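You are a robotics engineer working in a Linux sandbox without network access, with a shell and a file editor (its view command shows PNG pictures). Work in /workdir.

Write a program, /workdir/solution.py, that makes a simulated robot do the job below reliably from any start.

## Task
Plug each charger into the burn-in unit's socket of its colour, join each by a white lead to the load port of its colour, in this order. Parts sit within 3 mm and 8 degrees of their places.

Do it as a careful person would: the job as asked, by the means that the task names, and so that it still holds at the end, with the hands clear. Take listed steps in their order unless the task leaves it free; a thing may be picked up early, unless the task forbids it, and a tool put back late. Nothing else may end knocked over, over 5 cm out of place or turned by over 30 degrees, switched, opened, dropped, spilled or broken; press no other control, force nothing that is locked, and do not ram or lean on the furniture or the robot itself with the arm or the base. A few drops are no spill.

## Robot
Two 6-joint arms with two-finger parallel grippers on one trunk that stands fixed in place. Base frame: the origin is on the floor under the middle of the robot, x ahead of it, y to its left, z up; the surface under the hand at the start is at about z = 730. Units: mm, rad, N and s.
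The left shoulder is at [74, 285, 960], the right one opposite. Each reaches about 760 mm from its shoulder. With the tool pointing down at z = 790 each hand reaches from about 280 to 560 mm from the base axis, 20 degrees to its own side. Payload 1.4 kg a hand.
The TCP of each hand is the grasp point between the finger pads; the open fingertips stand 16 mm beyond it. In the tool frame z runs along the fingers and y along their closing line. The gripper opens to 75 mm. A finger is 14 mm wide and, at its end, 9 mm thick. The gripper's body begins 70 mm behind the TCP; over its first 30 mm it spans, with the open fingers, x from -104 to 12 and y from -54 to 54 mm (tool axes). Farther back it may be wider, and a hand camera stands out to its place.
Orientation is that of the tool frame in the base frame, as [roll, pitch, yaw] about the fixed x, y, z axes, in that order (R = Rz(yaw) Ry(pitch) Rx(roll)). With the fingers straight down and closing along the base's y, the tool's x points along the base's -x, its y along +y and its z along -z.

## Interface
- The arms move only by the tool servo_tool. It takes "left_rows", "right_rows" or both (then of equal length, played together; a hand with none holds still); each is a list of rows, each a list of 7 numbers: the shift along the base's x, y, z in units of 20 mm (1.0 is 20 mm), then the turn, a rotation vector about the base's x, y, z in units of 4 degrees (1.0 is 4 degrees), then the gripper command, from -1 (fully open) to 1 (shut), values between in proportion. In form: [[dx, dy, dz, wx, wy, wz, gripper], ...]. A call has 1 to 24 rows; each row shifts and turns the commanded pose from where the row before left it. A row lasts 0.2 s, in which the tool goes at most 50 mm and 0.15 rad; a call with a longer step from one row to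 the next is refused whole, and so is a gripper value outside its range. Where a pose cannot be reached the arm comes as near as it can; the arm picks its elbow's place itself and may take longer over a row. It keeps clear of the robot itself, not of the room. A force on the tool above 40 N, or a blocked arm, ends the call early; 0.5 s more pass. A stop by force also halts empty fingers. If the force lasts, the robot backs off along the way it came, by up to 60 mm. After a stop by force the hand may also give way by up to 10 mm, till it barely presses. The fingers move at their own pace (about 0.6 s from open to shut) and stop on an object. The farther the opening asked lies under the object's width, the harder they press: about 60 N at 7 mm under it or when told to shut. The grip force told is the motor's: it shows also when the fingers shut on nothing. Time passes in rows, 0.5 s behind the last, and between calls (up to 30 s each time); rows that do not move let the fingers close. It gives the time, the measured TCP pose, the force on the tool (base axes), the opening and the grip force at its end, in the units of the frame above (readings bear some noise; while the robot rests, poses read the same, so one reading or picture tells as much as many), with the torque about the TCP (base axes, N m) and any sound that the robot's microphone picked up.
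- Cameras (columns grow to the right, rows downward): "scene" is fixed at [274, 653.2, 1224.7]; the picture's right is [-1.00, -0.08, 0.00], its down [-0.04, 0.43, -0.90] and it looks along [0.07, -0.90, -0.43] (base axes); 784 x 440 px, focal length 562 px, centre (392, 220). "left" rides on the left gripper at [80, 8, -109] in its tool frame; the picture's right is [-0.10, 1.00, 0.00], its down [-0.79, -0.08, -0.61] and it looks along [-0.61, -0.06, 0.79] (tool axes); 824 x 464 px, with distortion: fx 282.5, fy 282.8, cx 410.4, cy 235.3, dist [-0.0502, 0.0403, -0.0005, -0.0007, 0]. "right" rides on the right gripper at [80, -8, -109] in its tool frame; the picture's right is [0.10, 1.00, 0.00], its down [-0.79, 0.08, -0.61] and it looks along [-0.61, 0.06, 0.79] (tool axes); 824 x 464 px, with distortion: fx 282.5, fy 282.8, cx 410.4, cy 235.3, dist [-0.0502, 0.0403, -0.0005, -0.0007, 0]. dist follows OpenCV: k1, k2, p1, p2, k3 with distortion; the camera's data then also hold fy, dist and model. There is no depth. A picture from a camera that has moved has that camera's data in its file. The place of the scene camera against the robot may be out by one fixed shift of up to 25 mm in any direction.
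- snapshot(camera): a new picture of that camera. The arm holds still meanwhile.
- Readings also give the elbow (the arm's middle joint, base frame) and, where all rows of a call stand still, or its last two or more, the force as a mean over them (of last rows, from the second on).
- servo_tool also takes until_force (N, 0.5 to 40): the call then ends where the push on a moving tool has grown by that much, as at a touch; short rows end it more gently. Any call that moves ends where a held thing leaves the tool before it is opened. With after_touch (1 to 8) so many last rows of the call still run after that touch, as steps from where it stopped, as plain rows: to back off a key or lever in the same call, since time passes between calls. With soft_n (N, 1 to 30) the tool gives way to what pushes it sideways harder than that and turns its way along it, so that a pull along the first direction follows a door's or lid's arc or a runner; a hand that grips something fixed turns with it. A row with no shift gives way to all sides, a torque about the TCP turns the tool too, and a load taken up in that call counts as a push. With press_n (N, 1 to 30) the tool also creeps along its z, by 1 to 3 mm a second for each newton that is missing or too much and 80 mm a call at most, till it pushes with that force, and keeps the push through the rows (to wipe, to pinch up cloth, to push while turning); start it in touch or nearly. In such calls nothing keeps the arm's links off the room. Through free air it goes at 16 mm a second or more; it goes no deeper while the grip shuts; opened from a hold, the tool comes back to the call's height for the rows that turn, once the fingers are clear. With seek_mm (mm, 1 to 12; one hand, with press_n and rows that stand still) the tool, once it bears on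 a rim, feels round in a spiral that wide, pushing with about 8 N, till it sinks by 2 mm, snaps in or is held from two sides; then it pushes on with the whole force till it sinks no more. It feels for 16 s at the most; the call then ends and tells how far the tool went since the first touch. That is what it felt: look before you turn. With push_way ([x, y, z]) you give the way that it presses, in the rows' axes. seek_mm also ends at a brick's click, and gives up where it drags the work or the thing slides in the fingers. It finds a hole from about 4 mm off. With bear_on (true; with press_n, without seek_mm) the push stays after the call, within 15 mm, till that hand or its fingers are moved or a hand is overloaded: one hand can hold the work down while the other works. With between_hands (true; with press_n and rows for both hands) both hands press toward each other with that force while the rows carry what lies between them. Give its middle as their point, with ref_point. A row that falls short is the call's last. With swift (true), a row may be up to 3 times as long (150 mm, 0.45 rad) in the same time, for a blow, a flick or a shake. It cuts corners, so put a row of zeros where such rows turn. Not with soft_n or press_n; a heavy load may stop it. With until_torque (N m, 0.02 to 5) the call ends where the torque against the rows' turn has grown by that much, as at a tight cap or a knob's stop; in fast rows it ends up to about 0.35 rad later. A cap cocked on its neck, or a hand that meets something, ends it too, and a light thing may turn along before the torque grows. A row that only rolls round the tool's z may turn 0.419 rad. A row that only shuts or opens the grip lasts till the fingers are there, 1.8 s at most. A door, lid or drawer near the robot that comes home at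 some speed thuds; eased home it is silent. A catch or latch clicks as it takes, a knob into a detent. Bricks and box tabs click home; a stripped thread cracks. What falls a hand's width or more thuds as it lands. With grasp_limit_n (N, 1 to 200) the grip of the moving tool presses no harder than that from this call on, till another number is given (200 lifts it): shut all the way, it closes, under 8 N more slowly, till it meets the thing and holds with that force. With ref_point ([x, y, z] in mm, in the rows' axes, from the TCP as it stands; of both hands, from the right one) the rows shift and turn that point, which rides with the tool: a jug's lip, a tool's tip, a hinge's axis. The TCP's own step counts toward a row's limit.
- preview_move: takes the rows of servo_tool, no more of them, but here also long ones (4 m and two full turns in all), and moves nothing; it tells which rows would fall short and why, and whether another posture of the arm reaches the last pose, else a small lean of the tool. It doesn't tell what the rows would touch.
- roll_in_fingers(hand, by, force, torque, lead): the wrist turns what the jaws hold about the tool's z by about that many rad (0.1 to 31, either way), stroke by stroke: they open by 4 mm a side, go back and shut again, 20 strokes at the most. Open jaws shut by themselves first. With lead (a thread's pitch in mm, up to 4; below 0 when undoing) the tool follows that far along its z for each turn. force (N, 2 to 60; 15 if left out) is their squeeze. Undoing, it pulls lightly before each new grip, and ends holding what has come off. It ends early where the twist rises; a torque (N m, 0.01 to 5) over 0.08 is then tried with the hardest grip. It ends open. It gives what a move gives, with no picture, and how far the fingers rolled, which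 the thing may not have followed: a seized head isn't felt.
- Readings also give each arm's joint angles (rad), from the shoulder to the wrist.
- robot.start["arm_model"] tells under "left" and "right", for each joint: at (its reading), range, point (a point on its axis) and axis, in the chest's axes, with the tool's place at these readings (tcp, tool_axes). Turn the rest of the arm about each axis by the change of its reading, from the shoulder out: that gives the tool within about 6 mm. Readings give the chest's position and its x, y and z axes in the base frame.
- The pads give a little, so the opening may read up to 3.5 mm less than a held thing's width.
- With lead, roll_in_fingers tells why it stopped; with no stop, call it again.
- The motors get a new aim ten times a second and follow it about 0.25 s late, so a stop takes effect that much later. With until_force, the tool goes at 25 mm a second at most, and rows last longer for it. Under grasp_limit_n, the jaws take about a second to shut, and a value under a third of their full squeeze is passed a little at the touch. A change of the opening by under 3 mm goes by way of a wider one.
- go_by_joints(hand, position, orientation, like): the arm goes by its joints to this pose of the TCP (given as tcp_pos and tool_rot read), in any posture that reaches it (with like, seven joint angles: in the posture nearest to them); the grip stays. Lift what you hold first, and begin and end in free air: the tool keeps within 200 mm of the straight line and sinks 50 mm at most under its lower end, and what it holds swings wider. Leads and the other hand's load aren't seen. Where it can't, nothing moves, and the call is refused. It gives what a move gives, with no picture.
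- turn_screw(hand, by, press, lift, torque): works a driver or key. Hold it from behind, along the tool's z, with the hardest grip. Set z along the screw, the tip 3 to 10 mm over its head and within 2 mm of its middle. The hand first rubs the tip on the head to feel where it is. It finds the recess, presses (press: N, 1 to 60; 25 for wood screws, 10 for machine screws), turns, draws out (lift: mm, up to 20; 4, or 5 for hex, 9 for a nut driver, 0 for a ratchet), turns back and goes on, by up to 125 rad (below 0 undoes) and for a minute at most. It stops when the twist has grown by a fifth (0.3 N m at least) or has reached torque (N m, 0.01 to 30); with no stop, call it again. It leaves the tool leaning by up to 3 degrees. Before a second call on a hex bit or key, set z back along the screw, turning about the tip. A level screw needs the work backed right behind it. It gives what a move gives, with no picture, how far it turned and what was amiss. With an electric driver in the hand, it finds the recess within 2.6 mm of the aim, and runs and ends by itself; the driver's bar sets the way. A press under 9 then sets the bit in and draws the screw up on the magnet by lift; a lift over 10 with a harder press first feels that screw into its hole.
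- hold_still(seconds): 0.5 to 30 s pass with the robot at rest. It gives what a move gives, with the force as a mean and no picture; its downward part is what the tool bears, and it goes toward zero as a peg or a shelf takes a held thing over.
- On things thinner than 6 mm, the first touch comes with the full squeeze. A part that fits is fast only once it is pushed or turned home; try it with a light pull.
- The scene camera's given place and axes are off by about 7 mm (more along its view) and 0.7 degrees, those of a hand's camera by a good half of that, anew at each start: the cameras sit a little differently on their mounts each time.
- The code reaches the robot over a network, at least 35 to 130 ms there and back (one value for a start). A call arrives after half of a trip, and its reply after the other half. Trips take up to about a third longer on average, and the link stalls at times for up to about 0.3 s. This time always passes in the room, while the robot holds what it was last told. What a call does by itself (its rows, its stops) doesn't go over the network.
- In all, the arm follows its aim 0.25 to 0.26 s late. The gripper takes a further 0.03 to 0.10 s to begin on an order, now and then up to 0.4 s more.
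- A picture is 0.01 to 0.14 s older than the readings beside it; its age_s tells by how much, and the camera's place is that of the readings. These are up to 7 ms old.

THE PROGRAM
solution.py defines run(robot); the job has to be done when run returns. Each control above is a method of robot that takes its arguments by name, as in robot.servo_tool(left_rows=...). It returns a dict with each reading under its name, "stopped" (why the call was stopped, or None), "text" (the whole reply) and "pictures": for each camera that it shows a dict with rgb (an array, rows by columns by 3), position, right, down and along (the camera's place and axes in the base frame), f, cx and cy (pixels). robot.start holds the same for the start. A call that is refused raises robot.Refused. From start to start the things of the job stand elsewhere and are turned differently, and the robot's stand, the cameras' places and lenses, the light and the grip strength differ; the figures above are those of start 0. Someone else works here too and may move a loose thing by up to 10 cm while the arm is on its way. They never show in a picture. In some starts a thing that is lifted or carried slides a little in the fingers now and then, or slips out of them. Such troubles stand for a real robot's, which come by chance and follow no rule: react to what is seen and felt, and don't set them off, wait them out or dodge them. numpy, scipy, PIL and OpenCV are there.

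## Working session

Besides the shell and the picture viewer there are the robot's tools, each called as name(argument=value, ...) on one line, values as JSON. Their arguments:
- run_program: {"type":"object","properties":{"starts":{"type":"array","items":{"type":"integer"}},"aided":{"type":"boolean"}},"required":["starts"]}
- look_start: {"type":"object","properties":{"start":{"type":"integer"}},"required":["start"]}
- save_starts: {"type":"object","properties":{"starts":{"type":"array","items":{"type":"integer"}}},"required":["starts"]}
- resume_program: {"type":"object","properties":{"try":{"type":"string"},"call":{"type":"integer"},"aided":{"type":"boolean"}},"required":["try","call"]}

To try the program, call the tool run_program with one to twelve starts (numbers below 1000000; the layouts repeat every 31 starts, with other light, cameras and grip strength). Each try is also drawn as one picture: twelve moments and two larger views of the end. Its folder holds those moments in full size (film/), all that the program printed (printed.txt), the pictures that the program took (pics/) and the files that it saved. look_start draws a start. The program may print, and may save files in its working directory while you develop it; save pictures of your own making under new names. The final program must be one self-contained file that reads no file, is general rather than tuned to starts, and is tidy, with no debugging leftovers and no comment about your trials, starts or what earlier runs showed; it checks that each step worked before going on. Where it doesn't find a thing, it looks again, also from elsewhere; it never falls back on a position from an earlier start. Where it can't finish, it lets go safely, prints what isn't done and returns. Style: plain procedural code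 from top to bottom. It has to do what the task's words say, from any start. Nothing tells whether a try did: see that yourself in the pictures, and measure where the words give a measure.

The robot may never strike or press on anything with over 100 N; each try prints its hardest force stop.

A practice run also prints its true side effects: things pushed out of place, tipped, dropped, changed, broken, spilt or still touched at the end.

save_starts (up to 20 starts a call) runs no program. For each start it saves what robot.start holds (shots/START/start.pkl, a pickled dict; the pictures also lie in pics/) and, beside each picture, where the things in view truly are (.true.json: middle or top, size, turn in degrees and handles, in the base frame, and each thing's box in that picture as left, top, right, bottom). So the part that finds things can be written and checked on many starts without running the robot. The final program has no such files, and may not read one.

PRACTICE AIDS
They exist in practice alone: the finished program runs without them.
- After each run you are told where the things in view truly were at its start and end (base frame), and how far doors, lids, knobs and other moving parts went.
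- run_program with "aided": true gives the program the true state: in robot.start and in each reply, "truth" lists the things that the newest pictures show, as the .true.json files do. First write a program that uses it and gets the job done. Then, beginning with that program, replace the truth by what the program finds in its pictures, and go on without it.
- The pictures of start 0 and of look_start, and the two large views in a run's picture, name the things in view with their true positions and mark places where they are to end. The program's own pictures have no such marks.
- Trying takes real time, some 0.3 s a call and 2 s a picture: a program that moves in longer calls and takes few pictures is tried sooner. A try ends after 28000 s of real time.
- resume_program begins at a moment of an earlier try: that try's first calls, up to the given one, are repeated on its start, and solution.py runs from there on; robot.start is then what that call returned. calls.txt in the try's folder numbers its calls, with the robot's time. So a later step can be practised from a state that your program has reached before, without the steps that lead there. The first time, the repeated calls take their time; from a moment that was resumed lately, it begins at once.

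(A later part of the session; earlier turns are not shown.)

```bash
cd /workdir && sed -n 1,270p dev/act.py
```

```text
# ---------------------------------------------------------------- picking up and laying down

FINGER_ROOM = 12.0


def grasp_of(kind, along, tilt, flip=0):
    """The tool's pose on a lying part, with the fingertips down on the table that far along it."""
    lean = np.radians(tilt)
    height = 16 * np.cos(lean) + 6.5 * np.sin(lean) - SIZES[kind][1] / 2
    return pose((along, 0, 0), (0, 0, flip)) @ tool_pose((-16 * np.sin(lean), 0, height), tilt)


GRASPS = {"charger": grasp_of("charger", -24, 40), "wide": grasp_of("wide", -12, 40), "narrow": grasp_of("narrow", -15.5, 45)}


def hand_points(opening):
    """Points on the fingers and round the camera, in the tool's frame."""
    t = np.linspace(0, 1, 30)[:, None]
    lines = [np.add(tip, t * np.array(way)) + (0, opening / 2, 0) for tip, way in (
        ((-6.5, 0, 16), (-97, 0, -71)), ((-6.5, 3, 16), (-97, 22, -71)), ((6.5, 0, 16), (5, 0, -86)), ((6.5, 3, 16), (5, 22, -86)))]
    camera = [(80 + x, y, -109 + z) for x in (-14, 14) for y in (0, 12, 24) for z in (-14, 14)]
    half = np.vstack(lines + [camera])
    return np.vstack([half, half * (1, -1, 1)])


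def overlap(table, thing, tool):
    """How many points of the hand, opened for a thing and at this pose, would be inside other things."""
    points = apply(tool, hand_points(SIZES[thing["kind"]][0] + FINGER_ROOM))
    heights = on_map(height_map(table, thing), points)
    return np.sum((heights > 0) & (points[:, 2] < heights + 2))


def crowding(table, thing, grasp):
    """How much is in the way of a grasp: other things, and cables that the fingertips would pinch too."""
    tool, width = thing["pose"] @ grasp, SIZES[thing["kind"]][0]
    sweep = [(x, side * (width / 2 + y), 16) for x in range(-7, 14, 2) for y in range(1, 8) for side in (-1, 1)]
    return overlap(table, thing, tool) + on_map(thing["cables"], apply(tool, sweep)).sum() // 4


def hindrance(arm, table, thing, grasp):
    """How much speaks against a grasp: what is in its way, and that it has failed there before."""
    tool = thing["pose"] @ grasp
    return crowding(table, thing, grasp) + 5 * sum(np.abs(six(inv(tool) @ other)).max() < 8 for other in arm["failed grasps"])


def holds_squarely(arm, kind):
    return holds(arm) and abs(arm["opening"] + 1.3 - SIZES[kind][0]) < 1.8


def see_lying(arm, thing, place, afresh):
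    """The pose of a lying thing in a new picture, if it is found near a place; afresh allows it to be farther off."""
    pic, outline = look(arm), outline_of(thing, "off mat")
    expected = inv(pic["camera"]) @ place
    start = slide_onto(pic, outline, expected, 5 if afresh else 1.5)
    if afresh:
        start = fit(pic, outline, start, expected, (15, 15, 0.7 if pic["fixed"] else 8, 0.5, 0.5, 10))[0]
        if np.linalg.norm((inv(expected) @ start)[:3, 3]) > 7:
            expected = start
    T, share = fit(pic, outline, start, expected, (0.7, 3, 3, 0.5, 0.5, 4))
    if share < 0.5:  # A twisted cable may tip its plug.
        T, share = best_of(fit(pic, outline, start @ pose(turn=(roll, 0, 0)), expected, (2, 3, 3, 20, 10, 8)) for roll in (-20, 0, 20))
    seen = pic["camera"] @ T
    P_(arm["robot"].n, " pick", pic["note"], "q%.2f" % share, six(seen)[[0, 1, 2, 5]], "off", six(inv(seen) @ in_unit(arm) @ inv(arm["grasp"])), "F", arm["force"], truth_near(arm, place))  #D
    if share > 0.45:
        return pose(seen[:3, 3], (0, 0, heading_of(seen)))
    seen_twice = any(np.linalg.norm((tool - place)[:3, 3]) < 90 for tool in arm["failed grasps"])
    return place if seen_twice and pic["fixed"] else None  # What two surveys show is there, though hidden from here.


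def straddle(arm, thing, grasp):
    """Bring the open fingers down on either side of a lying thing; gives its pose in the hand, or None."""
    width, height = SIZES[thing["kind"]]
    arm["grasp"] = grasp  #D
    set_opening(arm, width + FINGER_ROOM, wait=False)
    go(arm, raised(thing["pose"] @ grasp, 110), raised(thing["pose"] @ grasp, 65))
    place = see_lying(arm, thing, thing["pose"], True)
    for attempt in range(5):
        if place is None or not go(arm, raised(place @ grasp, height + 5), step=12):
            return None
        place = see_lying(arm, thing, place, False)
        if place is None or np.linalg.norm((inv(place) @ in_unit(arm) @ inv(grasp))[:2, 3]) > 3.5 + attempt:
            continue
        touch_down(arm, place @ grasp)
        seen = see_lying(arm, thing, place, False)
        x, y, z, _, pitch, _ = six(grasp @ inv(in_unit(arm)) @ (place if seen is None else seen))
        if -2.5 < x < 4 and abs(y) < 5 and z > -5:
            P_("  straddled", np.array([x, y, z, pitch]))  #D
            return inv(grasp) @ pose((x, 0, min(z, 0)), (0, pitch, 0))
        if z < -5 and abs(y) < 3:  # A finger stands on something beside it.
            set_opening(arm, width + FINGER_ROOM / 2, wait=False)
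    return None


def pick(arm, thing, grasp):
    """Take a lying thing and lift it; gives it with its pose in the hand, or None with the hand empty."""
    park(arm["other"])
    held = straddle(arm, thing, grasp)
    if held is not None:
        set_opening(arm, 0)
        P_("  gripped", arm["opening"])  #D
        by_cable = np.linalg.norm(apply(grasp, (0, 0, 16))[:2]) > LENGTHS[thing["kind"]]
        if holds(arm) and by_cable == (arm["opening"] < 7.5):
            go(arm, raised(in_unit(arm), 30), step=10)
        else:
            let_go(arm)
    if holds(arm):
        return dict(thing, held=held)
    arm["failed grasps"].append(thing["pose"] @ grasp)
    return None


def carry(arm, goal):
    """Bring the tool to a pose over the things on the table."""
    here = in_unit(arm)
    go(arm, raised(here, max(0, 64 - here[2, 3])), raised(goal, max(0, 64 - goal[2, 3])), goal, step=20)


def let_go(arm):
    set_opening(arm, arm["opening"] + FINGER_ROOM + 1)
    here = in_unit(arm)
    back = -20 * unit_length(here[:3, 1] @ pose(turn=(0, 0, 90))[:3, :3])
    go(arm, pose(back * (1, 1, 0) + (0, 0, 35)) @ here, step=10)


def lay_down(arm, goal):
    """Set down what the hand holds, with the tool at about this pose, and let go."""
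    carry(arm, raised(goal, 40))
    look(arm)
    if holds(arm):
        go(arm, raised(goal, 15), step=12)
        touch_down(arm, goal)
        let_go(arm)


def other_grasps(table, thing):
    """Ways to take a thing that is only to be moved: more upright, from its far end, or a plug by its sleeve or cable."""
    kind = thing["kind"]
    spots = [pose((along, 0, 0)) for along in ((-20,) if kind == "charger" else (-13, -33))]
    for length in () if kind == "charger" else (15, 36):
        tracks = [cable_tracks(pic, thing["pose"], length - 1, length + 1)[0] for pic in table["pics"]]
        x, y, heading, cost = min(tracks, key=lambda track: track[3])
        if cost < 2:
            spots.append(inv(thing["pose"]) @ pose((x, y, thing["pose"][2, 3]), (0, 0, np.degrees(heading) + 180)))
    return [spot @ grasp_of(kind, 0, tilt, flip) for spot in spots for tilt, flip in ((20, 0), (0, 0), (40, 0), (20, 180), (0, 180))]


def set_aside(arms, table, thing, places):
    """Move a lying thing to one of some free places, turned toward the unit; False if no hand can."""
    kind, heading = thing["kind"], heading_of(thing["pose"])
    ways = [(arms[name], grasp) for grasp in other_grasps(table, thing) for name in ("right", "left")]
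    for arm, grasp in sorted(ways, key=lambda way: hindrance(way[0], table, thing, way[1])):
        taken = thing["pose"] @ grasp
        goals = [lying(kind, *spot, heading * rest) @ grasp for rest in (0, 0.5) for _, spot in places]
        goals = [goal for goal in goals if overlap(table, thing, goal) <= 2]
        for goal in goals if goals and in_reach(arm, raised(taken, 110), taken) else []:
            if in_reach(arm, raised(taken, 110), taken, raised(taken, 45), raised(goal, 45), goal):
                P_("SET ASIDE", arm["name"], kind, thing.get("colour"), six(thing["pose"])[[0, 1, 5]], six(goal @ inv(grasp))[[0, 1, 5]], six(grasp)[[0, 3, 4]], hindrance(arm, table, thing, grasp))  #D
                if pick(arm, thing, grasp):
                    lay_down(arm, goal)
                return True
    return False

# ---------------------------------------------------------------- plugging in

def tip_of(part):
    return part["held"] @ pose((TIPS[part["kind"]], 0, 0))


def see_in_hand(arm, part, seat):
    """Dip the part before its seat, with the mat behind it, and measure how it sits in the fingers; False if it won't do."""
    carry(arm, pose((-90, seat[1, 3], PORT_HEIGHT + 8), (0, 20, 0)) @ inv(tip_of(part)))
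    pic = look(arm)
    outline, expected = outline_of(part, "off mat"), inv(arm["mount"]) @ part["held"]
    T, share = fit(pic, outline, expected, expected, (0.7, 0.5, 0.7, 0.3, 0.7, 0.3), (3, 2, 1.5))
    if share < 0.8 and holds(arm):
        starts = [expected @ pose((x, 0, z), (0, pitch, 0)) for x in (-6, 0, 6) for z in range(-6, 3, 2) for pitch in (-8, 0, 8)]
        slid = best_of(fit(pic, outline, start, expected, (3, 0.5, 4, 0.3, 6, 0.3)) for start in starts)
        P_("  search %.2f %.2f" % (share, slid[1]), six(inv(expected) @ slid[0]))  #D
        if slid[1] > share + 0.15:
            T, share = slid
    P_(arm["robot"].n, " in hand q%.2f" % share, pic["note"], six(GRASPS[part["kind"]] @ part["held"])[[0, 2, 4]], "->", six(GRASPS[part["kind"]] @ arm["mount"] @ T), arm["opening"], truth_near(arm, pic["camera"] @ T), six(pic["camera"] @ T)[[2, 4]])  #D
    part["held"] = arm["mount"] @ T
    hand = apply(seat @ inv(part["held"]), hand_points(arm["opening"]))
    face = np.where(hand[:, 2] < PORT_HEIGHT + 12, seat[0, 3], np.where(hand[:, 2] < UNIT_TOP + 3, 0, np.inf))
    fits = np.all(hand[:, 0] < face - 1.5) and hand[:, 2].min() > 9
    _, _, sunk, _, tipped, _ = six(GRASPS[part["kind"]] @ part["held"])
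    return pic["fixed"] and share > 0.4 and fits and sunk > -7 and abs(tipped) < 8.5 and holds_squarely(arm, part["kind"])


def tip_offset(arm, part, seat):
    """Where a new picture shows the part's tip: its depth in the socket and how far aside and above."""
    pic = look(arm)
    e = six(inv(seat) @ in_unit(arm) @ tip_of(part))
    P_(arm["robot"].n, "  tip", pic["note"], e, "F", arm["force"], truth_near(arm, seat), arm["heard"])  #D
    return e[:3]


def press(arm, part, goal, steps):
    """Command the tool through steps: each a shift from a goal, in the unit's axes, and a force to push ahead with."""
    ahead, tip = arm["heading"][0], tip_of(part)[:3, 3]
    follow(arm, [pose(arm["heading"].T @ (x, y, z)) @ goal @ wound_up(arm, force * ahead, tip) for x, y, z, force in steps])


def corrected(arm, goal, error):
    return pose(-arm["heading"].T @ error) @ goal


def find_mouth(arm, part, seat, wanted):
    """Peck at a socket, correcting the aim by sight, till the tip lands as wanted or enters; gives the aim and the depth."""
    side = 7 * np.sign(arm["angles"][0])  # The same run-up each time takes up the joints' play and friction alike.
    run_up = [(x, y, 0, 0) for x, y in ((-7, 0), (-11, 0), (-13, side), (-13, side), (-12, 0.4 * side), (-11, 0), (-8, 0), (-6, 0))]
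    touch = [(x, 0, z, force) for x, z, force in (
        (-4, 0, 0), (-2, 0, 0), (0, 0, 0), (1, 0, 0), (1, 0, 1), (1, 0, 2), (1, 1, 3), (1, -1, 4), (1, 0, 4), (1, 0, 6), (1, 0, 8))]
    arm["aim"], goal = arm["read"], in_base(arm, seat @ inv(tip_of(part)))
    press(arm, part, goal, [(-22, 0, 0, 0)] + 2 * run_up[1:] + [(-5, 0, 0, 0)] * 2)
    goal = corrected(arm, goal, tip_offset(arm, part, seat) - (-5, *wanted))
    face, arm["heard"] = 1.7, ""
    for peck in range(4):
        press(arm, part, goal, run_up + touch)
        depth, *miss = tip_offset(arm, part, seat) - (0, *wanted)
        if not -6 < depth < face + 1.8 or np.abs(miss).max() < 1.1 or peck == 3 or not holds(arm):
            return goal, depth
        face, goal = min(face, depth), corrected(arm, goal, 0.8 * np.r_[0, miss])


def push_home(arm, part, seat, goal, depth):
    """Push on, harder at each step, till the part snaps in or goes no deeper, then ease off; gives the depth."""
    force, stalls = 8, 0
    for _ in range(10):
        ahead, force = min(depth + 2, TIPS[part["kind"]]), min(force + 4, 20)
        press(arm, part, goal, [(depth, 0, 0, force - 2), (ahead, 0, 1, force - 1), (ahead, 0, -1, force), (ahead, 0, 0, force)])
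        before, depth = depth, tip_offset(arm, part, seat)[0]
        stalls += force == 20 and depth - before < 0.4
        if "snap" in arm["heard"] or stalls > 2 * (depth > 4) or not holds(arm):
            break
        if depth - before > 2:
            force -= 4
    press(arm, part, goal, [(depth, 0, 1.5 * (1 - share), force * share) for share in (0.75, 0.5, 0.25, 0, 0)])
    return depth


def insert(arm, part, seat):
    """Bring a held part into its socket, aiming a little elsewhere each time that fails; True if it is in far enough to stay."""
    for wanted in ((0, 0), (0, -1.3), (0, 1.3), (-0.8, -2.4), (0.8, 2.4)):
        if not (holds(arm) and see_in_hand(arm, part, seat)):
            return False
        goal, depth = find_mouth(arm, part, seat, wanted)
        blocked = depth <= -6 or not holds(arm)
        if not blocked:
            depth = push_home(arm, part, seat, goal, depth)
        if "snap" in arm["heard"] or depth > 4 + TIPS[part["kind"]] / 4:
            return True
        go(arm, pose((-max(12 + depth, 8), 0, 0)) @ in_unit(arm), step=4)
        if blocked:
            break
    return False


def seated_pose(pics, part):
    """The pose at which pictures show a part in its socket, home or not, or None."""
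    outline, fits = outline_of(part), []
    for pic in pics:
        for out in (0, -TIPS[part["kind"]] / 3):
            expected = inv(pic["camera"]) @ part["pose"] @ pose((out, 0, 0))
            T, share = fit(pic, outline, expected, expected, (2, 1, 0.5, 1, 2, 2), (5, 4, 3, 2, 1.5))
            fits.append((pic["camera"] @ T, (share + out / 50) * (np.linalg.norm((inv(expected) @ T)[:3, 3]) < 4)))
    seen, share = best_of(fits)
    P_("  seated?", part["kind"], pics[0]["note"], "q%.2f" % share, six(inv(part["pose"]) @ seen))  #D
    return seen if share > 0.45 else None
```

```bash
cd /workdir && sed -n 271,510p dev/act.py
```

```text
def is_home(seen, part):
    """A wide plug may droop with its charger, which from above looks like standing out, so it is given more slack."""
    return seen is not None and seen[0, 3] > part["pose"][0, 3] - (6 if part["kind"] == "wide" else 2.4)


def check_socket(arm, part):
    """Look at a socket from close by, then from farther back if need be; gives the pose of the part in it, or None."""
    for _ in range(3):
        seen = seated_pose([look(arm)], part)
        if seen is not None:
            return seen
        go(arm, pose((-15, 0, 20)) @ in_unit(arm))
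    return None


def hover_over(arm, part):
    park(arm["other"])
    set_opening(arm, SIZES[part["kind"]][0] + FINGER_ROOM, wait=False)
    carry(arm, pose((-20, 0, 45)) @ part["pose"] @ GRASPS[part["kind"]])


def push_again(arm, part, seen):
    """Take a fresh hold of a part that stands in its socket, push it home and let go; False if there was no good hold."""
    kind, seat = part["kind"], part["pose"]
    out = min(seen[0, 3] - seat[0, 3], 0)
    place = seat @ pose((out, 0, 0))
    P_("  PUSH AGAIN", out)  #D
    hover_over(arm, part)
    for height in (20, 0, 0):
        look(arm)
        go(arm, raised(place @ pose((-1, 0, 0)) @ GRASPS[kind], height), step=8)
    look(arm)
    set_opening(arm, 0)
    gripped = holds_squarely(arm, kind)
    if gripped:
        held, arm["heard"] = dict(part, held=inv(in_unit(arm)) @ place), ""
        push_home(arm, held, seat, corrected(arm, arm["aim"], (TIPS[kind] + out, 0, 0)), TIPS[kind] + out)
    let_go(arm)
    return gripped


def places_for(arms, table, thing, y, keep_clear):
    """Free places from which a thing can well be taken to the socket at y."""
    least_x = TRUNK_FRONT + 180 - in_base(arms["right"], np.eye(4))[0, 3]
    return free_places(table, thing, (-50 if thing["kind"] == "charger" else -120, y), least_x, keep_clear)


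def arms_for(arms, seat):
    """The arms that can push well at a seat, the nearer first."""
    across = in_base(arms["right"], seat)[1, 3]
    return [arm for arm in sorted(arms.values(), key=lambda arm: -across * arm["side"]) if across * arm["side"] > -50]


def fetch(arms, table, thing, seat, keep_clear, attempt):
    """Bring a lying thing into a socket; gives the arm that holds it there, or None. One that lies awkwardly is only moved."""
    kind, grasp = thing["kind"], GRASPS[thing["kind"]]
    places, taken = places_for(arms, table, thing, seat[1, 3], keep_clear), thing["pose"] @ grasp
    arm = next((arm for arm in arms_for(arms, seat) if in_reach(arm, raised(taken, 110), taken)), None)
    P_("PLUG IN", kind, thing.get("colour"), six(thing["pose"])[[0, 1, 5]], "to", int(seat[1, 3]), arm and arm["name"], "overlap", arm and hindrance(arm, table, thing, grasp), "attempt", attempt)  #D
    if arm is None or hindrance(arm, table, thing, grasp) > 2 + attempt:
        if set_aside(arms, table, thing, places) or arm is None:
            return None
    part = pick(arm, thing, grasp)
    if part and insert(arm, part, seat):
        return arm
    if holds(arm):
        lay_down(arm, lying(kind, *places[0][1], 0) @ grasp if places else taken)
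    return None


def plug_in(arms, table, part, thing, keep_clear, attempt):
    """One go at seating a part, which stands loose in its socket or lies as this thing; notes it as plugged once it is home."""
    arm, seen, firm = arms_for(arms, part["pose"])[0], None, False
    if seated_pose(table["pics"], part) is not None:
        hover_over(arm, part)
        seen = check_socket(arm, part)
    if seen is None:
        arm = thing and fetch(arms, table, thing, part["pose"], keep_clear, attempt)
        if arm is None:
            return
        firm = "snap" in arm["heard"]
        let_go(arm)
        seen = check_socket(arm, part)
    if seen is not None and not (firm and is_home(seen, part)):
        firm = push_again(arm, part, seen)
        seen = check_socket(arm, part)
    if firm and is_home(seen, part):
        arm["plugged"][part["colour"], part["kind"]] = dict(part, pose=seen)

# ---------------------------------------------------------------- the job

TIME_LIMIT = 7200.0


def blocks(charger, y):
    """Whether a lying charger is in the way of another that goes into the socket at y."""
    corners = apply(charger["pose"], [(x, side, 0) for x in (0, -CHARGER_LENGTH) for side in (-17, 17)])
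    return corners[:, 0].max() > -95 and corners[:, 1].min() < y + 28 and corners[:, 1].max() > y - 28


def look_over(arms, bays, plugged, thorough):
    """Survey the table; if thorough, also strike out the plugged parts that are no longer home."""
    if arms["right"]["time"] > TIME_LIMIT:
        raise TimeoutError("it has taken too long")
    pics = survey(arms, thorough)
    for (colour, kind), part in reversed(list(plugged.items())) if thorough else []:
        covered = kind == "charger" and (colour, "wide") in plugged
        if not covered and not is_home(seated_pose(pics, part), part):
            P_("MISSING", colour, kind)  #D
            del plugged[colour, kind]
    loose = [colour for colour in bays if (colour, "charger") not in plugged]
    return read_table(pics, loose, list(plugged.values()))


def plug_chargers(arms, bays, plugged):
    """Plug in the chargers, first moving any that lie before another's socket."""
    attempts = dict.fromkeys(bays, 0)
    for _ in range(40):
        waiting = {colour: y for colour, y in bays.items() if (colour, "charger") not in plugged}
        if all(attempts[colour] > 7 for colour in waiting):
            return
        table = look_over(arms, bays, plugged, any(attempts[colour] > 1 for colour in waiting))
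        chargers = {thing["colour"]: thing for thing in table["lying"] if thing["kind"] == "charger"}
        blockers = {colour: [other for other in chargers if colour in chargers and other != colour and blocks(chargers[other], y)]
                    for colour, y in waiting.items()}
        clear_of = {colour: [y for other, y in waiting.items() if other != colour] for colour in waiting}
        ready = [colour for colour in waiting if not blockers[colour] and attempts[colour] <= 7]
        if ready:
            colour = min(ready, key=lambda colour: attempts[colour] - 2.5 * (colour not in chargers))  # A missing one is sought first.
            part = {"kind": "charger", "colour": colour, "pose": pose((-0.8, waiting[colour], PORT_HEIGHT))}
            plug_in(arms, table, part, chargers.get(colour), clear_of[colour], attempts[colour])
            attempts[colour] += 1
            continue
        places = {colour: places_for(arms, table, chargers[colour], waiting[colour], clear_of[colour])
                  for others in blockers.values() for colour in others}
        for colour in sorted((colour for colour in places if places[colour]), key=lambda colour: places[colour][0][0]):
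            if set_aside(arms, table, chargers[colour], places[colour]):
                break


def lying_plugs(table, kind):
    """The lying plugs of a kind, from right to left."""
    return sorted((thing for thing in table["lying"] if thing["kind"] == kind), key=lambda thing: thing["pose"][1, 3])


def other_end(table, seated, kind):
    """The lying plug of a kind that the cable from a seated one runs to, or None."""
    ends, costs = lying_plugs(table, kind), []
    for plug in [seated] + lying_plugs(table, seated["kind"]):
        tracks = [cable_tracks(pic, plug["pose"]) for pic in table["pics"]]
        costs.append([min(20, *[lead_cost(track, end["pose"]) for track in tracks]) for end in ends])
    P_("  costs", np.array(costs).round(1).tolist())  #D
    pairs = dict(zip(*linear_sum_assignment(costs)))
    traced = [costs[start][end] < 20 for start, end in pairs.items()]
    return ends[pairs[0]] if 0 in pairs and (traced[0] or len(ends) == len(costs) and all(traced[1:])) else None


def first_end(table, y, swap):
    """The end of the rightmost lying lead that goes first to the bay at y, or None."""
    from_left = all(plug["pose"][1, 3] > y - 12 for plug in lying_plugs(table, "narrow"))
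    kinds = ("wide", "narrow") if from_left == swap else ("narrow", "wide")  # So the cable doesn't cross itself.
    ends = [plug for kind in kinds for plug in lying_plugs(table, kind)[:1]]
    handy = [end for end in ends if crowding(table, end, GRASPS[end["kind"]]) <= 2 and abs(heading_of(end["pose"])) < 65]
    return next(iter(handy + ends), None)


def join_bay(arms, bays, plugged, colour):
    """Run a lead from a plugged-in charger to its load port."""
    attempts = {"wide": 0, "narrow": 0}
    while (colour, "charger") in plugged:
        kinds = [kind for kind in attempts if (colour, kind) not in plugged]
        tried = sum(attempts[kind] for kind in kinds)
        if not kinds or tried > 9:
            return
        seats = {"wide": plugged[colour, "charger"]["pose"] @ pose((-CHARGER_LENGTH, 0, 0)),
                 "narrow": pose((-0.8, bays[colour] + LOAD_OFFSET, PORT_HEIGHT))}
        before = len(plugged)
        table = look_over(arms, bays, plugged, tried > 1)
        if len(plugged) < before:
            continue
        if len(kinds) == 2:
            plug = first_end(table, bays[colour], swap=tried // 4 == 1)
            kind = plug["kind"] if plug else kinds[tried % 2]
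        else:
            kind = kinds[0]
            plug = other_end(table, plugged[colour, "wide" if kind == "narrow" else "narrow"], kind)
        plug_in(arms, table, {"kind": kind, "colour": colour, "pose": seats[kind]}, plug, [], attempts[kind])
        attempts[kind] += 1


def do_job(arms, plugged):
    for arm in arms.values():
        park(arm["other"])
        pic = get_bearings(arm)
        if pic is None:
            print("The burn-in unit was not found.")
            return
    bays = dict(zip(bay_colours(pic), BAYS))
    P_(bays)  #D
    for _ in range(3):
        plug_chargers(arms, bays, plugged)
        save_state("s1", arms["left"]["robot"], arms=arms, bays=bays, plugged=plugged)  #D
        for colour in reversed(bays):
            join_bay(arms, bays, plugged, colour)
        look_over(arms, bays, plugged, True)
        if len(plugged) == 3 * len(bays):
            return


def run(robot):
    plugged = {}
    arms = {name: new_arm(robot, name, plugged) for name in ("left", "right")}
    arms["left"]["other"], arms["right"]["other"] = arms["right"], arms["left"]
    try:
        do_job(arms, plugged)
    except Exception as error:
        P_(traceback.format_exc())  #D
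        LIMIT[0] += 40  #D
        print("The work was broken off:", error)
    for arm in sorted(arms.values(), key=holds, reverse=True):
        if holds(arm):
            x, _, z = in_unit(arm)[:3, 3]
            lay_down(arm, pose((min(0, -110 - x), 0, 15 - z)) @ in_unit(arm))
        park(arm)
    for colour in HUES:
        if (colour, "charger") not in plugged:
            print(f"Not done: the {colour} charger is not plugged in.")
        if (colour, "wide") not in plugged or (colour, "narrow") not in plugged:
            print(f"Not done: the {colour} charger is not joined to its load port.")
    if len(plugged) == 3 * len(HUES):
        print("All five chargers are plugged in and joined to their load ports.")
```

```bash
cd /workdir && cat dev/ev.py dev/tv.py dev/pv.py dev/dv.py; ls runs/017_start13 | head -40
```

```text
import sys,re
def summarize(run,lo=0,hi=99999):
    cur=None; out=[]; n=0
    for l in open('/workdir/runs/%s/out.txt'%run):
        l=l.rstrip(); m=re.match(r'(\d+) ',l)
        if m: n=int(m.group(1))
        if not lo<=n<=hi: continue
        if l.startswith(('PLUG IN','SET ASIDE')):
            l=re.sub(r'\s+',' ',l); l=re.sub(r'\.\d+','',l).replace('overlap','ov').replace('attempt','at').replace('None ','').replace('PLUG IN','P').replace('SET ASIDE','  S')
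            out.append('%d %s :'%(n,l))
        elif not out: continue
        elif ' pick U' in l:
            u=float(re.search(r'U([\d.]+)',l).group(1)); q=float(re.search(r' q([\d.]+)',l).group(1)); out[-1]+='u' if u<0.46 else ('x' if q<0.46 else '.')
        elif 'gripped' in l: out[-1]+=' G%s'%l.split()[1]
        elif 'in hand' in l:
            v=re.search(r'-> \[(.*?)\]',l).group(1).split(); out[-1]+=' H%s(%s,%s,%s)'%(re.search(r' q([\d.]+)',l).group(1)[1:],v[0],v[2],v[4])
        elif '  tip U' in l:
            v=re.search(r'\[(.*?)\]',l).group(1).split(); out[-1]+=' %d'%round(float(v[0]))+('s' if 'snap' in l and float(v[0])>-1 else '')+('u' if float(re.search(r'U([\d.]+)',l).group(1))<0.46 else '')
        elif 'passed its limit' in l: out[-1]+=' !%sN@%d'%(re.search(r'limit at (\d+)',l).group(1),n)
        elif 'STOP' in l and 'changed by as much' not in l: out[-1]+=' STOP@%d'%n
        elif 'seated?' in l and len(out[-1])<200: out[-1]+=' S'+re.search(r' q([\d.]+)',l).group(1)[1:]
        elif l.startswith(('MISSING','END','Trace','STATE')): out.append(l)
    return out
if __name__=='__main__':
    for r in sys.argv[1:]:
        a=r.split(':'); print('==',r); print('\n'.join(summarize(a[0],*map(int,a[1:]))))
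import sys
exec(open('/workdir/dev/dv.py').read())
run=sys.argv[1]; ims=[]
for n in map(int,sys.argv[2].split(',')):
    T=table_of(run,n)
    acc=np.zeros(MAP_X.shape+(3,)); w=np.zeros(MAP_X.shape)
    for p in T['pics']:
        seen=top_view(p,p['clear'],4)>0.5
        d=np.linalg.norm(MAP_POINTS-p['camera'][:2,3],axis=2)
        ww=seen*np.exp(-d/12.)
        acc+=np.dstack([top_view(p,p['rgb'][...,k],4) for k in (2,1,0)])*ww[...,None]; w+=ww
    im=(255*(np.clip(acc/np.maximum(w,1e-30)[...,None],0,255)/255)**0.7).astype('u1')
    im=cv2.resize(im,None,fx=2,fy=2)
    for t in T['lying']+T['plugged']:
        c=apply(t['pose'],box_of(t['kind']))[:,:2]
        cv2.polylines(im,[cv2.convexHull(np.int32((c-MAP_CORNER)[:,::-1]*2))],True,(0,0,255) if t['kind']=='wide' else (255,255,0),1)
    im=im[::-1,::-1][:660,280:1560].copy(); im=cv2.resize(im,None,fx=0.6,fy=0.6,interpolation=cv2.INTER_AREA); cv2.putText(im,'#%d'%n,(5,20),0,0.7,(0,255,255),2); ims.append(im)
while len(ims)%2: ims.append(0*ims[0])
cv2.imwrite('/workdir/dev/m.png',np.vstack([np.hstack(ims[i:i+2]) for i in range(0,len(ims),2)]))
import sys; sys.path.insert(0,'/workdir/dev')
exec(open('/workdir/dev/dv.py').read())
# usage: pv.py mode cols run:call,call ...   mode: full | hand
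mode,cols=sys.argv[1],int(sys.argv[2]); ims=[]
for a in sys.argv[3:]:
    run,calls=a.split(':'); P=pics_of(run)
    for c in calls.split(','):
        c=int(c); c=min(P,key=lambda k:abs(k-c)); im=cv2.imread(P[c])
        im=(255*(im/255.)**0.75).astype('u1')
        if mode=='hand': im=cv2.resize(im[110:330,290:530],None,fx=2,fy=2,interpolation=cv2.INTER_CUBIC)
        if mode=='zoom': im=cv2.resize(im[160:290,340:480],None,fx=3.4,fy=3.4,interpolation=cv2.INTER_CUBIC)
        im=im[::-1,::-1].copy(); cv2.putText(im,'%s:%d'%(run[4:],c),(4,14),0,0.5,(0,255,255),1); ims.append(im)
while len(ims)%cols: ims.append(ims[0]*0)
cv2.imwrite('/workdir/dev/m.png',np.vstack([np.hstack(ims[k:k+cols]) for k in range(0,len(ims),cols)]))
import sys,json,pickle,glob
sys.path.insert(0,'/workdir/dev')
exec(open('/workdir/dev/vis.py').read()); exec(open('/workdir/dev/find.py').read()); exec(open('/workdir/dev/ctl.py').read()); exec(open('/workdir/dev/act.py').read()); P_=print
from montage import montage
np.set_printoptions(precision=2, suppress=True, linewidth=200)
def load(f):
    d=json.load(open(f[:-4]+'.json')); d['rgb']=cv2.imread(f)[:,:,::-1].copy()
    for k in ('position','right','down','along'): d[k]=np.array(d[k],float)
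    add_layers(d); return d
def overlay(pic,items,s=6,pad=14,size=None,gamma=0.8):
    P=[project(pic,apply(T,X)) for T,X in items]
    A=np.vstack(P); A=A[in_picture(pic,A,0)]
    lo=np.maximum(A.min(0)-pad,0).astype(int); hi=(A.max(0)+pad).astype(int)
    im=pic['rgb'][lo[1]:hi[1],lo[0]:hi[0],::-1]
    if size: s=min(size[0]/im.shape[1],size[1]/im.shape[0])
    im=cv2.resize((255*(im/255.)**gamma).astype('u1'),None,fx=s,fy=s,interpolation=cv2.INTER_CUBIC)
    for k,p in enumerate(P):
        for u in p: cv2.circle(im,tuple((((u-lo+0.5)*s-0.5)*16).astype(int).tolist()),16,[(0,0,255),(255,255,0),(0,255,0),(255,0,255)][k%4],-1,cv2.LINE_AA,4)
    return im[::-1,::-1].copy()
import os
def pics_of(run):
    """call number -> picture file"""
    calls=[int(l.split()[0]) for l in open('/workdir/runs/%s/calls.txt'%run) if 'snapshot' in l]
    fs=sorted((f for f in os.listdir('/workdir/runs/%s/pics'%run) if f.endswith('.png') and not f.startswith('000_')),key=lambda f:int(f.split('_')[0]))
    return {c:'/workdir/runs/%s/pics/%s'%(run,f) for c,f in zip(calls[-len(fs):],fs)}
def crop(pic,c,half=(40,35),s=5,marks=(),label='',gamma=0.75):
    c=np.round(c).astype(int); lo=c-half
    M=np.float32([[s,0,(0.5-lo[0])*s-0.5],[0,s,(0.5-lo[1])*s-0.5]])
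    im=cv2.warpAffine((255*(pic['rgb'][:,:,::-1]/255.)**gamma).astype('u1'),M,(2*half[0]*s,2*half[1]*s),flags=cv2.INTER_CUBIC)
    for k,p in enumerate(marks):
        for u in p: cv2.circle(im,tuple((((u-lo+0.5)*s-0.5)*16).astype(int).tolist()),18,[(0,0,255),(255,255,0),(0,255,0),(255,0,255)][k%4],-1,cv2.LINE_AA,4)
    im=im[::-1,::-1].copy(); cv2.putText(im,label,(4,14),0,0.5,(0,255,255),1); return im
def table_of(run,n):
    T=pickle.load(open('/workdir/runs/%s/table%02d.pkl'%(run,n),'rb'))
    for p in T['pics']:
        c=p['clear']; add_layers(p); p['clear']=c
    T['clutter']=np.float32(T['clutter'])
    return T
calls.txt
film
film.png
log.pkl
out.txt
pics
printed.txt
s1.pkl
solution.py
table01.pkl
table02.pkl
table03.pkl
table04.pkl
table05.pkl
table06.pkl
table07.pkl
table08.pkl
table09.pkl
table10.pkl
table11.pkl
table12.pkl
table13.pkl
table14.pkl
table15.pkl
table16.pkl
table17.pkl
table18.pkl
table19.pkl
table20.pkl
table21.pkl
table22.pkl
table23.pkl
table24.pkl
table25.pkl
table26.pkl
```

```bash
cd /workdir && python dev/ev.py 017_start13 017_start14 | cut -c1-260
```

```text
== 017_start13
9 P charger yellow [-66. 14 -2] to 208 right ov 0 at 0 :... G37.1 H.74(-3.2,-3.9,1.2) -14 -3 3 7 7 8 9 10 13s S.92 S.04
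49 P charger orange [-41 147 -1] to 0 right ov 0 at 0 :.... G37.2 H.91(-1.,-3.3,0.4) -9 4 8 10 13s S.86 S.00
81 P charger purple [-45 86 11] to -104 right ov 0 at 0 :... G36.9 H.88(-2.1,-3.6,0.6) -8 3 6 9 10 12 14s S.84 S.06
115 P charger blue [ -52 -223 2] to 104 right ov 0 at 0 :... G37.3 H.72(-5.3,0.5,-3.4) S.02
137 P charger pink [ -44 -160 7] to -208 right ov 0 at 0 :... G37.1 H.91(-2.7,-3.2,0.8) -9 2 5 8 9 10 13s S.87 S.10
171 P charger blue [-48 105 -0. ] to 104 right ov 0 at 1 :... G37.1 H.72(-1.3,-3.9,0.9) -11 2 8 10 10 10 14s S.83
STATE s1 call 200 S.00
205 P wide [-178 -241 30] to -207 right ov 0 at 0 :... G15.4 H.79(-1.7,2.1,7.1) -8 4 9s S.33 S.62 3 3 3 3 S.60 S.29
254 P narrow [-148. -285 -58] to -256 right ov 0 at 0 :... G11.4 H.48(-2.2,-3.5,0.3) -7 1 1 -1 0 1 1 1 H.18(-2.2,-3.5,0.3) S.18
296 P narrow [-113 -258 -12] to -256 right ov 0 at 1 :... G11.6 H.51(-2.4,-2.6,0.2) -8 0 0 1 0 H.21(-2.4,-2.5,0.3) S.74 S.93 S.94 S.98 S.97 S.33
338 P narrow [-119 -285 -22] to -256 right ov 0 at 2 :... G11.8 H.47(-2.,-3.,0.5) -6 2 1 1 2 H.23(-1.9,-2.6,0.7) S.79 S.92 S.94 S.96 S.96 S.17
380 P narrow [-116 -257 -5] to -256 right ov 0 at 3 :... G11.9 H.62(1.2,-3.5,8.4) -9 3 3 6 7 8s S.77 S.09
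412 P narrow [-57 -99 -7] to -152 right ov 0 at 0 :... G11.6 H.49(-0.9,-3.7,0.3) -7 2 2 2 2 H.35(-0.9,-3.8,0.2) S.00
448 P wide [-55 -63. 5] to -104 right ov 0 at 0 :... G15.6 H.52(-0.7,-3.8,0.3) -7 2 2 1 4 7 9s S.97 S.06
482 P narrow [-108 -156. -15] to -152 right ov 0 at 1 :... G11.7 H.50(0.7,-3.6,-0.1) -9 2 4 4 4 H.42(0.8,-3.9,0.1) -9 1 1 1 2 H.54(0.8,-4.,0.3) -8 2 3 4 4 H.49(0.8,-4.,0.5) -11 3 1 4 4 4 !40N@548 4 H.55(0.9,-4.,0.6) -7 1 1 1 1 1
584 P narrow [-114 -178 -26] to -152 right ov 0 at 2 :... G11.5 H.53(1.5,-2.8,-0.3) -8 2 4 4 4 4 4 4 H.48(1.6,-3.,-0.1) -10 2 2 2 2 H.47(1.6,-3.,0.1) -8 2 2 4 4 5 4 5 5 H.49(1.7,-3.1,0.3) -11 3 2 4 5 !40N@662 4 !48N@664 4 !52N@666 4 !50N@668 4 !40N@670 H.55(1.
702 P narrow [-107 -154. -10] to -152 right ov 0 at 3 :... G11.8 H.54(-0.2,-2.7,0.1) -7 2 3 3 3 H.42(-0.1,-2.7,0.2) -10 2 2 1 2 2 3 3 H.40(0.3,3.9,3.) -9 1 1 1 1 H.38(0.1,-2.4,7.3) S.78 S.83 S.77 S.94
778 P narrow [-105. -154 -8] to -152 right ov 0 at 4 :... G11.5 H.51(0.3,-2.8,-0.) -7 1 1 1 2 H.39(0.3,-2.7,0.1) S.79 S.81 S.77 S.95 S.95 S.98 S.14
820 P narrow [-103 -152 -3] to -152 right ov 0 at 5 :... G11.7 H.49(-0.5,-3.3,-0.) -8 2 2 2 2 H.51(-0.5,-3.4,0.1) -8 2 2 3 3 3 H.48(-0.1,-3.2,6.8) -8 2 2 2 4 6s S.70 S.06
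882 P narrow [-186 -2 -16] to -48 ov at 0 :
882   S right narrow [-186 -2 -16] [-120. -48. 0.] [-13. 0. 180.] 0 :........... S.06
913 P narrow [-185 -0 -14] to -48 ov at 1 :
913   S right narrow [-185 -0 -14] [-120. -48. 0.] [-33. 0. 180.] 0 :........... S.86 S.75 S.79 S.75 S.94 S.96 S.97 S.08
955 P narrow [-183 3 -15] to -48 ov at 2 :
955   S right narrow [-183 3 -15] [-120. -48. 0.] [-13. 0. 180.] 5 :........... S.91 S.78 S.84 S.76 S.94 S.97 S.97 S.10
1011 P narrow [-181 6 -13] to -48 ov at 3 :
1011   S right narrow [-181 6 -13] [-120. -48. 0.] [-13. 0. 180.] 5 :.......... S.87 S.75 S.82 S.77 S.94 S.97 S.97 S.00
1065 P wide [-175 37 -15] to 0 ov at 0 :
1065   S right wide [-175 37 -15] [-120. 0. 0.] [-18 0. 160. ] 0 :.......... S.86 S.76 S.87 S.80 S.92 S.97 S.98 S.01
1098 P wide [-172 43 -13] to 0 ov at 1 :
1098   S right wide [-172 43 -13] [-120. 0. 0.] [-13. 0. 180.] 0 :.......... S.93 S.77 S.83 S.77 S.93 S.95 S.97 S.00
1145 P wide [-172 44 -12] to 0 ov at 2 :
1145   S right wide [-172 44 -12] [-120. 0. 0.] [-33. 0. 180.] 0 :.......... S.84 S.79 S.81 S.75 S.94 S.98 S.97 S.00
1197 P wide [-170 48 -12. ] to 0 ov at 3 :
1197   S right wide [-170 48 -12. ] [-120. 0. 0.] [-18 0. 160. ] 0 :
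Traceback (most recent call last):
END 1203 2181.8
== 017_start14
10   S right charger pink [ -68 -141 -38] [-105. -154. 0.] [-25 0. 160. ] 0 :... G37.1 S.00
31 P charger purple [-52 71 9] to -104 right ov 0 at 0 :... G37.0 H.81(0.7,-1.,-0.4) 0 3 8 10 11 14 15s S.81 S.06
65 P charger blue [ -55. -212 8] to 104 right ov 0 at 0 :.... G37.3 H.62(3.5,-0.3,-1.1) S.02 S.02
95 P charger pink [-106 -154 0] to -208 right ov 0 at 0 :.... G37.0 H.89(3.,0.2,-1.2) -1 3 7 9 10 12 14s S.85 S.04 S.93 S.87 S.05
141 P charger blue [-28 66 3] to 104 right ov 0 at 1 :u S.93 S.93 S.13
155 P charger blue [-27 65 1] to 104 right ov 5 at 2 :
155   S left charger blue [-27 65 1] [-126. 158. 0.] [-30 0. 140. ] 0 :.... G37.0 S.91 S.95 S.07
187 P charger blue [-124 158 -0] to 104 right ov 0 at 3 :u S.94 S.95 S.10
201 P charger blue [-124 158 -0] to 104 right ov 5 at 4 :u S.94 S.96 S.11
215 P charger blue [-124 157 -0] to 104 right ov 10 at 5 :
215   S right charger blue [-124 157 -0] [-50. 104. 0.] [-25 0. 160. ] 0 :u S.93 S.92 S.04
231 P charger blue [-125 156 0] to 104 right ov 10 at 6 :
231   S left charger blue [-125 156 0] [-50. 103. 0.] [-25 0. 160. ] 0 :... G37.1 S.94 S.93 S.10
261 P charger blue [-53 101 0] to 104 right ov 0 at 7 :u S.93 S.88
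275   S right charger yellow [-53 4 -0] [-117. 227. 0.] [-25 0. 160. ] 0 :.... G36.8 S.92 S.88 S.06
304 P charger orange [-49. 180 25] to 0 right ov 0 at 0 :u S.94 S.95 S.07
318 P charger orange [-47 181 25. ] to 0 right ov 5 at 1 :
318   S left charger orange [-47 181 25. ] [-50. 3. 0.] [-30 0. 140. ] 0 :... G37.2 S.91 S.93 S.06
348 P charger yellow [-114 226 -1] to 208 left ov 0 at 2 :.x S.93 S.94 S.04 S.93 S.94 S.03 S.92 S.95 S.16
386 P charger orange [-51 2 -0] to 0 right ov 0 at 2 :u S.91 S.93 S.05 S.92 S.94 S.12
410 P charger orange [-51 2 -1] to 0 right ov 5 at 3 :u S.92 S.95 S.04 S.94 S.94 S.11
434 P charger orange [-51 2 -0] to 0 right ov 10 at 4 :
434   S right charger orange [-51 2 -0] [-74. -8. 0.] [-25 0. 160. ] 0 :.... G37.0 S.93 S.86 S.07
464 P charger orange [-73 -7 0] to 0 right ov 0 at 5 :u S.94 S.94 S.06
478 P charger orange [-71 -5. 0] to 0 right ov 5 at 6 :u S.92 S.95 S.03
492 P charger yellow [-167 236 3] to 208 left ov 0 at 7 :... G37.1 H.93(-2.5,0.4,0.) -6 2 7 9 10 12 14s S.93 S.91 S.94 S.94 S.07
534 P charger orange [-71 -4 0] to 0 right ov 10 at 7 :
534   S right charger orange [-71 -4 0] [-71. -11. 0.] [-25 0. 160. ] 0 :.... G37.3
STATE s1 call 553 S.00
558 P wide [-184 -234 8] to -208 right ov 0 at 0 :.... G15.8 H.98(0.9,-1.4,-3.) -2 4 7 11s S.88 S.00
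588 P narrow [-154 -276 -72. ] to -256 right ov 0 at 0 :... G11.5 H.00(1.5,-1.2,-2.4) -2 2 6 8s S.84 S.00
616 P wide [-151 -7 18. ] to -104 right ov 0 at 0 :... G15.6 H.92(-3.7,-2.1,-0.9) -2 4 7 10 10s S.87 S.14
646 P narrow [-139 -41 101] to -152 right ov 0 at 0 :....x G11.8 H.81(0.4,0.2,-8.6) S.00 S.70 S.86 S.80 S.87 S.17
682 P narrow [ -88 -159 18] to -152 right ov 0 at 2 :.x S.44
MISSING purple wide S.86 S.76 S.88 S.39
MISSING purple charger S.00
702 P wide [-124 95 -8] to 207 left ov 0 at 0 :... G15.6 H.90(-0.9,-0.,-0.2) -8 3 6 9s S.92 S.06
732 P narrow [-126 56 -61] to 159 left ov 0 at 0 :... G11.5 H.68(-0.9,-1.7,0.1) -6 1 3 6s S.89 S.76 S.69 S.85 S.75 S.00 S.40 S.44 S.73 S.69 S.86 S.78 S.41 S.72 S.71 S.86 S.78 S.14
800 P charger blue [-53. 102. 0.] to 104 right ov 5 at 0 :
800   S right charger blue [-53. 102. 0.] [-58. 88. 0.] [-25 0. 160. ] 0 :u S.71 S.69 S.83 S.80 S.35 S.65 S.71 S.86 S.79 S.11
826 P charger blue [-53 102 -0] to 104 right ov 5 at 1 :
826   S left charger blue [-53 102 -0] [-58. 88. 0.] [-25 0. 160. ] 0 :... G37.2 S.74 S.74 S.83 S.78 S.06
856 P charger orange [-70 -8 0] to 0 right ov 10 at 1 :
856   S right charger orange [-70 -8 0] [-93. -20. 0.] [-25 0. 160. ] 0 :.... G37.1 S.76 S.70 S.83 S.78 S.45 S.80 S.72 S.86 S.80 S.04
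896 P charger blue [-57 85 0] to 104 right ov 0 at 2 :u S.74 S.71 S.84 S.80 S.07
910 P charger orange [-89 -17 -0] to 0 right ov 0 at 2 :u S.72 S.68 S.83 S.77 S.35 S.72 S.71 S.88 S.77 S.08
934 P charger blue [-56 86 0] to 104 right ov 5 at 3 :u S.69 S.69 S.90 S.75 S.03
948 P charger orange [-89 -17 0] to 0 right ov 5 at 3 :u S.73 S.72 S.87 S.77 S.36 S.70 S.66 S.84 S.76 S.05
972 P charger blue [-57 85 1] to 104 right ov 10 at 4 :
972   S right charger blue [-57 85 1] [-63. 72. 0.] [-25 0. 160. ] 0 :u S.68 S.73 S.86 S.80 S.06
988 P charger orange [-89 -17 0] to 0 right ov 10 at 4 :
988   S right charger orange [-89 -17 0] [-107. -28. 0.] [-25 0. 160. ] 0 :.... G36.9 S.67 S.73 S.90 S.80 S.41 S.72 S.73 S.85 S.78 S.12
1028 P charger blue [-56 87. 1] to 104 right ov 10 at 5 :
1028   S left charger blue [-56 87. 1] [-62. 73. 0.] [-25 0. 160. ] 0 :... G37.1 S.72 S.71 S.86 S.80 S.06
1058 P charger orange [-102 -25 0. ] to 0 right ov 0 at 5 :u S.74 S.71 S.82 S.78 S.12
1072 P charger blue [-61 72 0] to 104 right ov 0 at 6 :u S.76 S.72 S.83 S.78 S.07
1086 P charger orange [-102 -25 0] to 0 right ov 5 at 6 :u S.76 S.70 S.84 S.76 S.11
1100 P charger blue [-61 71 0] to 104 right ov 5 at 7 :u S.74 S.68 S.84 S.78 S.07
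1114 P charger orange [-102 -24 0] to 0 right ov 10 at 7 :
1114   S right charger orange [-102 -24 0] [-115. -39. 0.] [-25 0. 160. ] 0 :.... G37.2
STATE s1 call 1133 S.70 S.72 S.84 S.80 S.00 S.40 S.73 S.68 S.81 S.77 S.42 S.71 S.67 S.83 S.78 S.13
1172 P charger blue [-61 71 0] to 104 right ov 10 at 0 :
1172   S right charger blue [-61 71 0] [-67. 58. 0.] [-25 0. 160. ] 0 :u S.72 S.71 S.85 S.77 S.07
1188 P charger orange [-111 -36 0] to 0 right ov 0 at 0 :u
Traceback (most recent call last):
END 1203 3262.6
```

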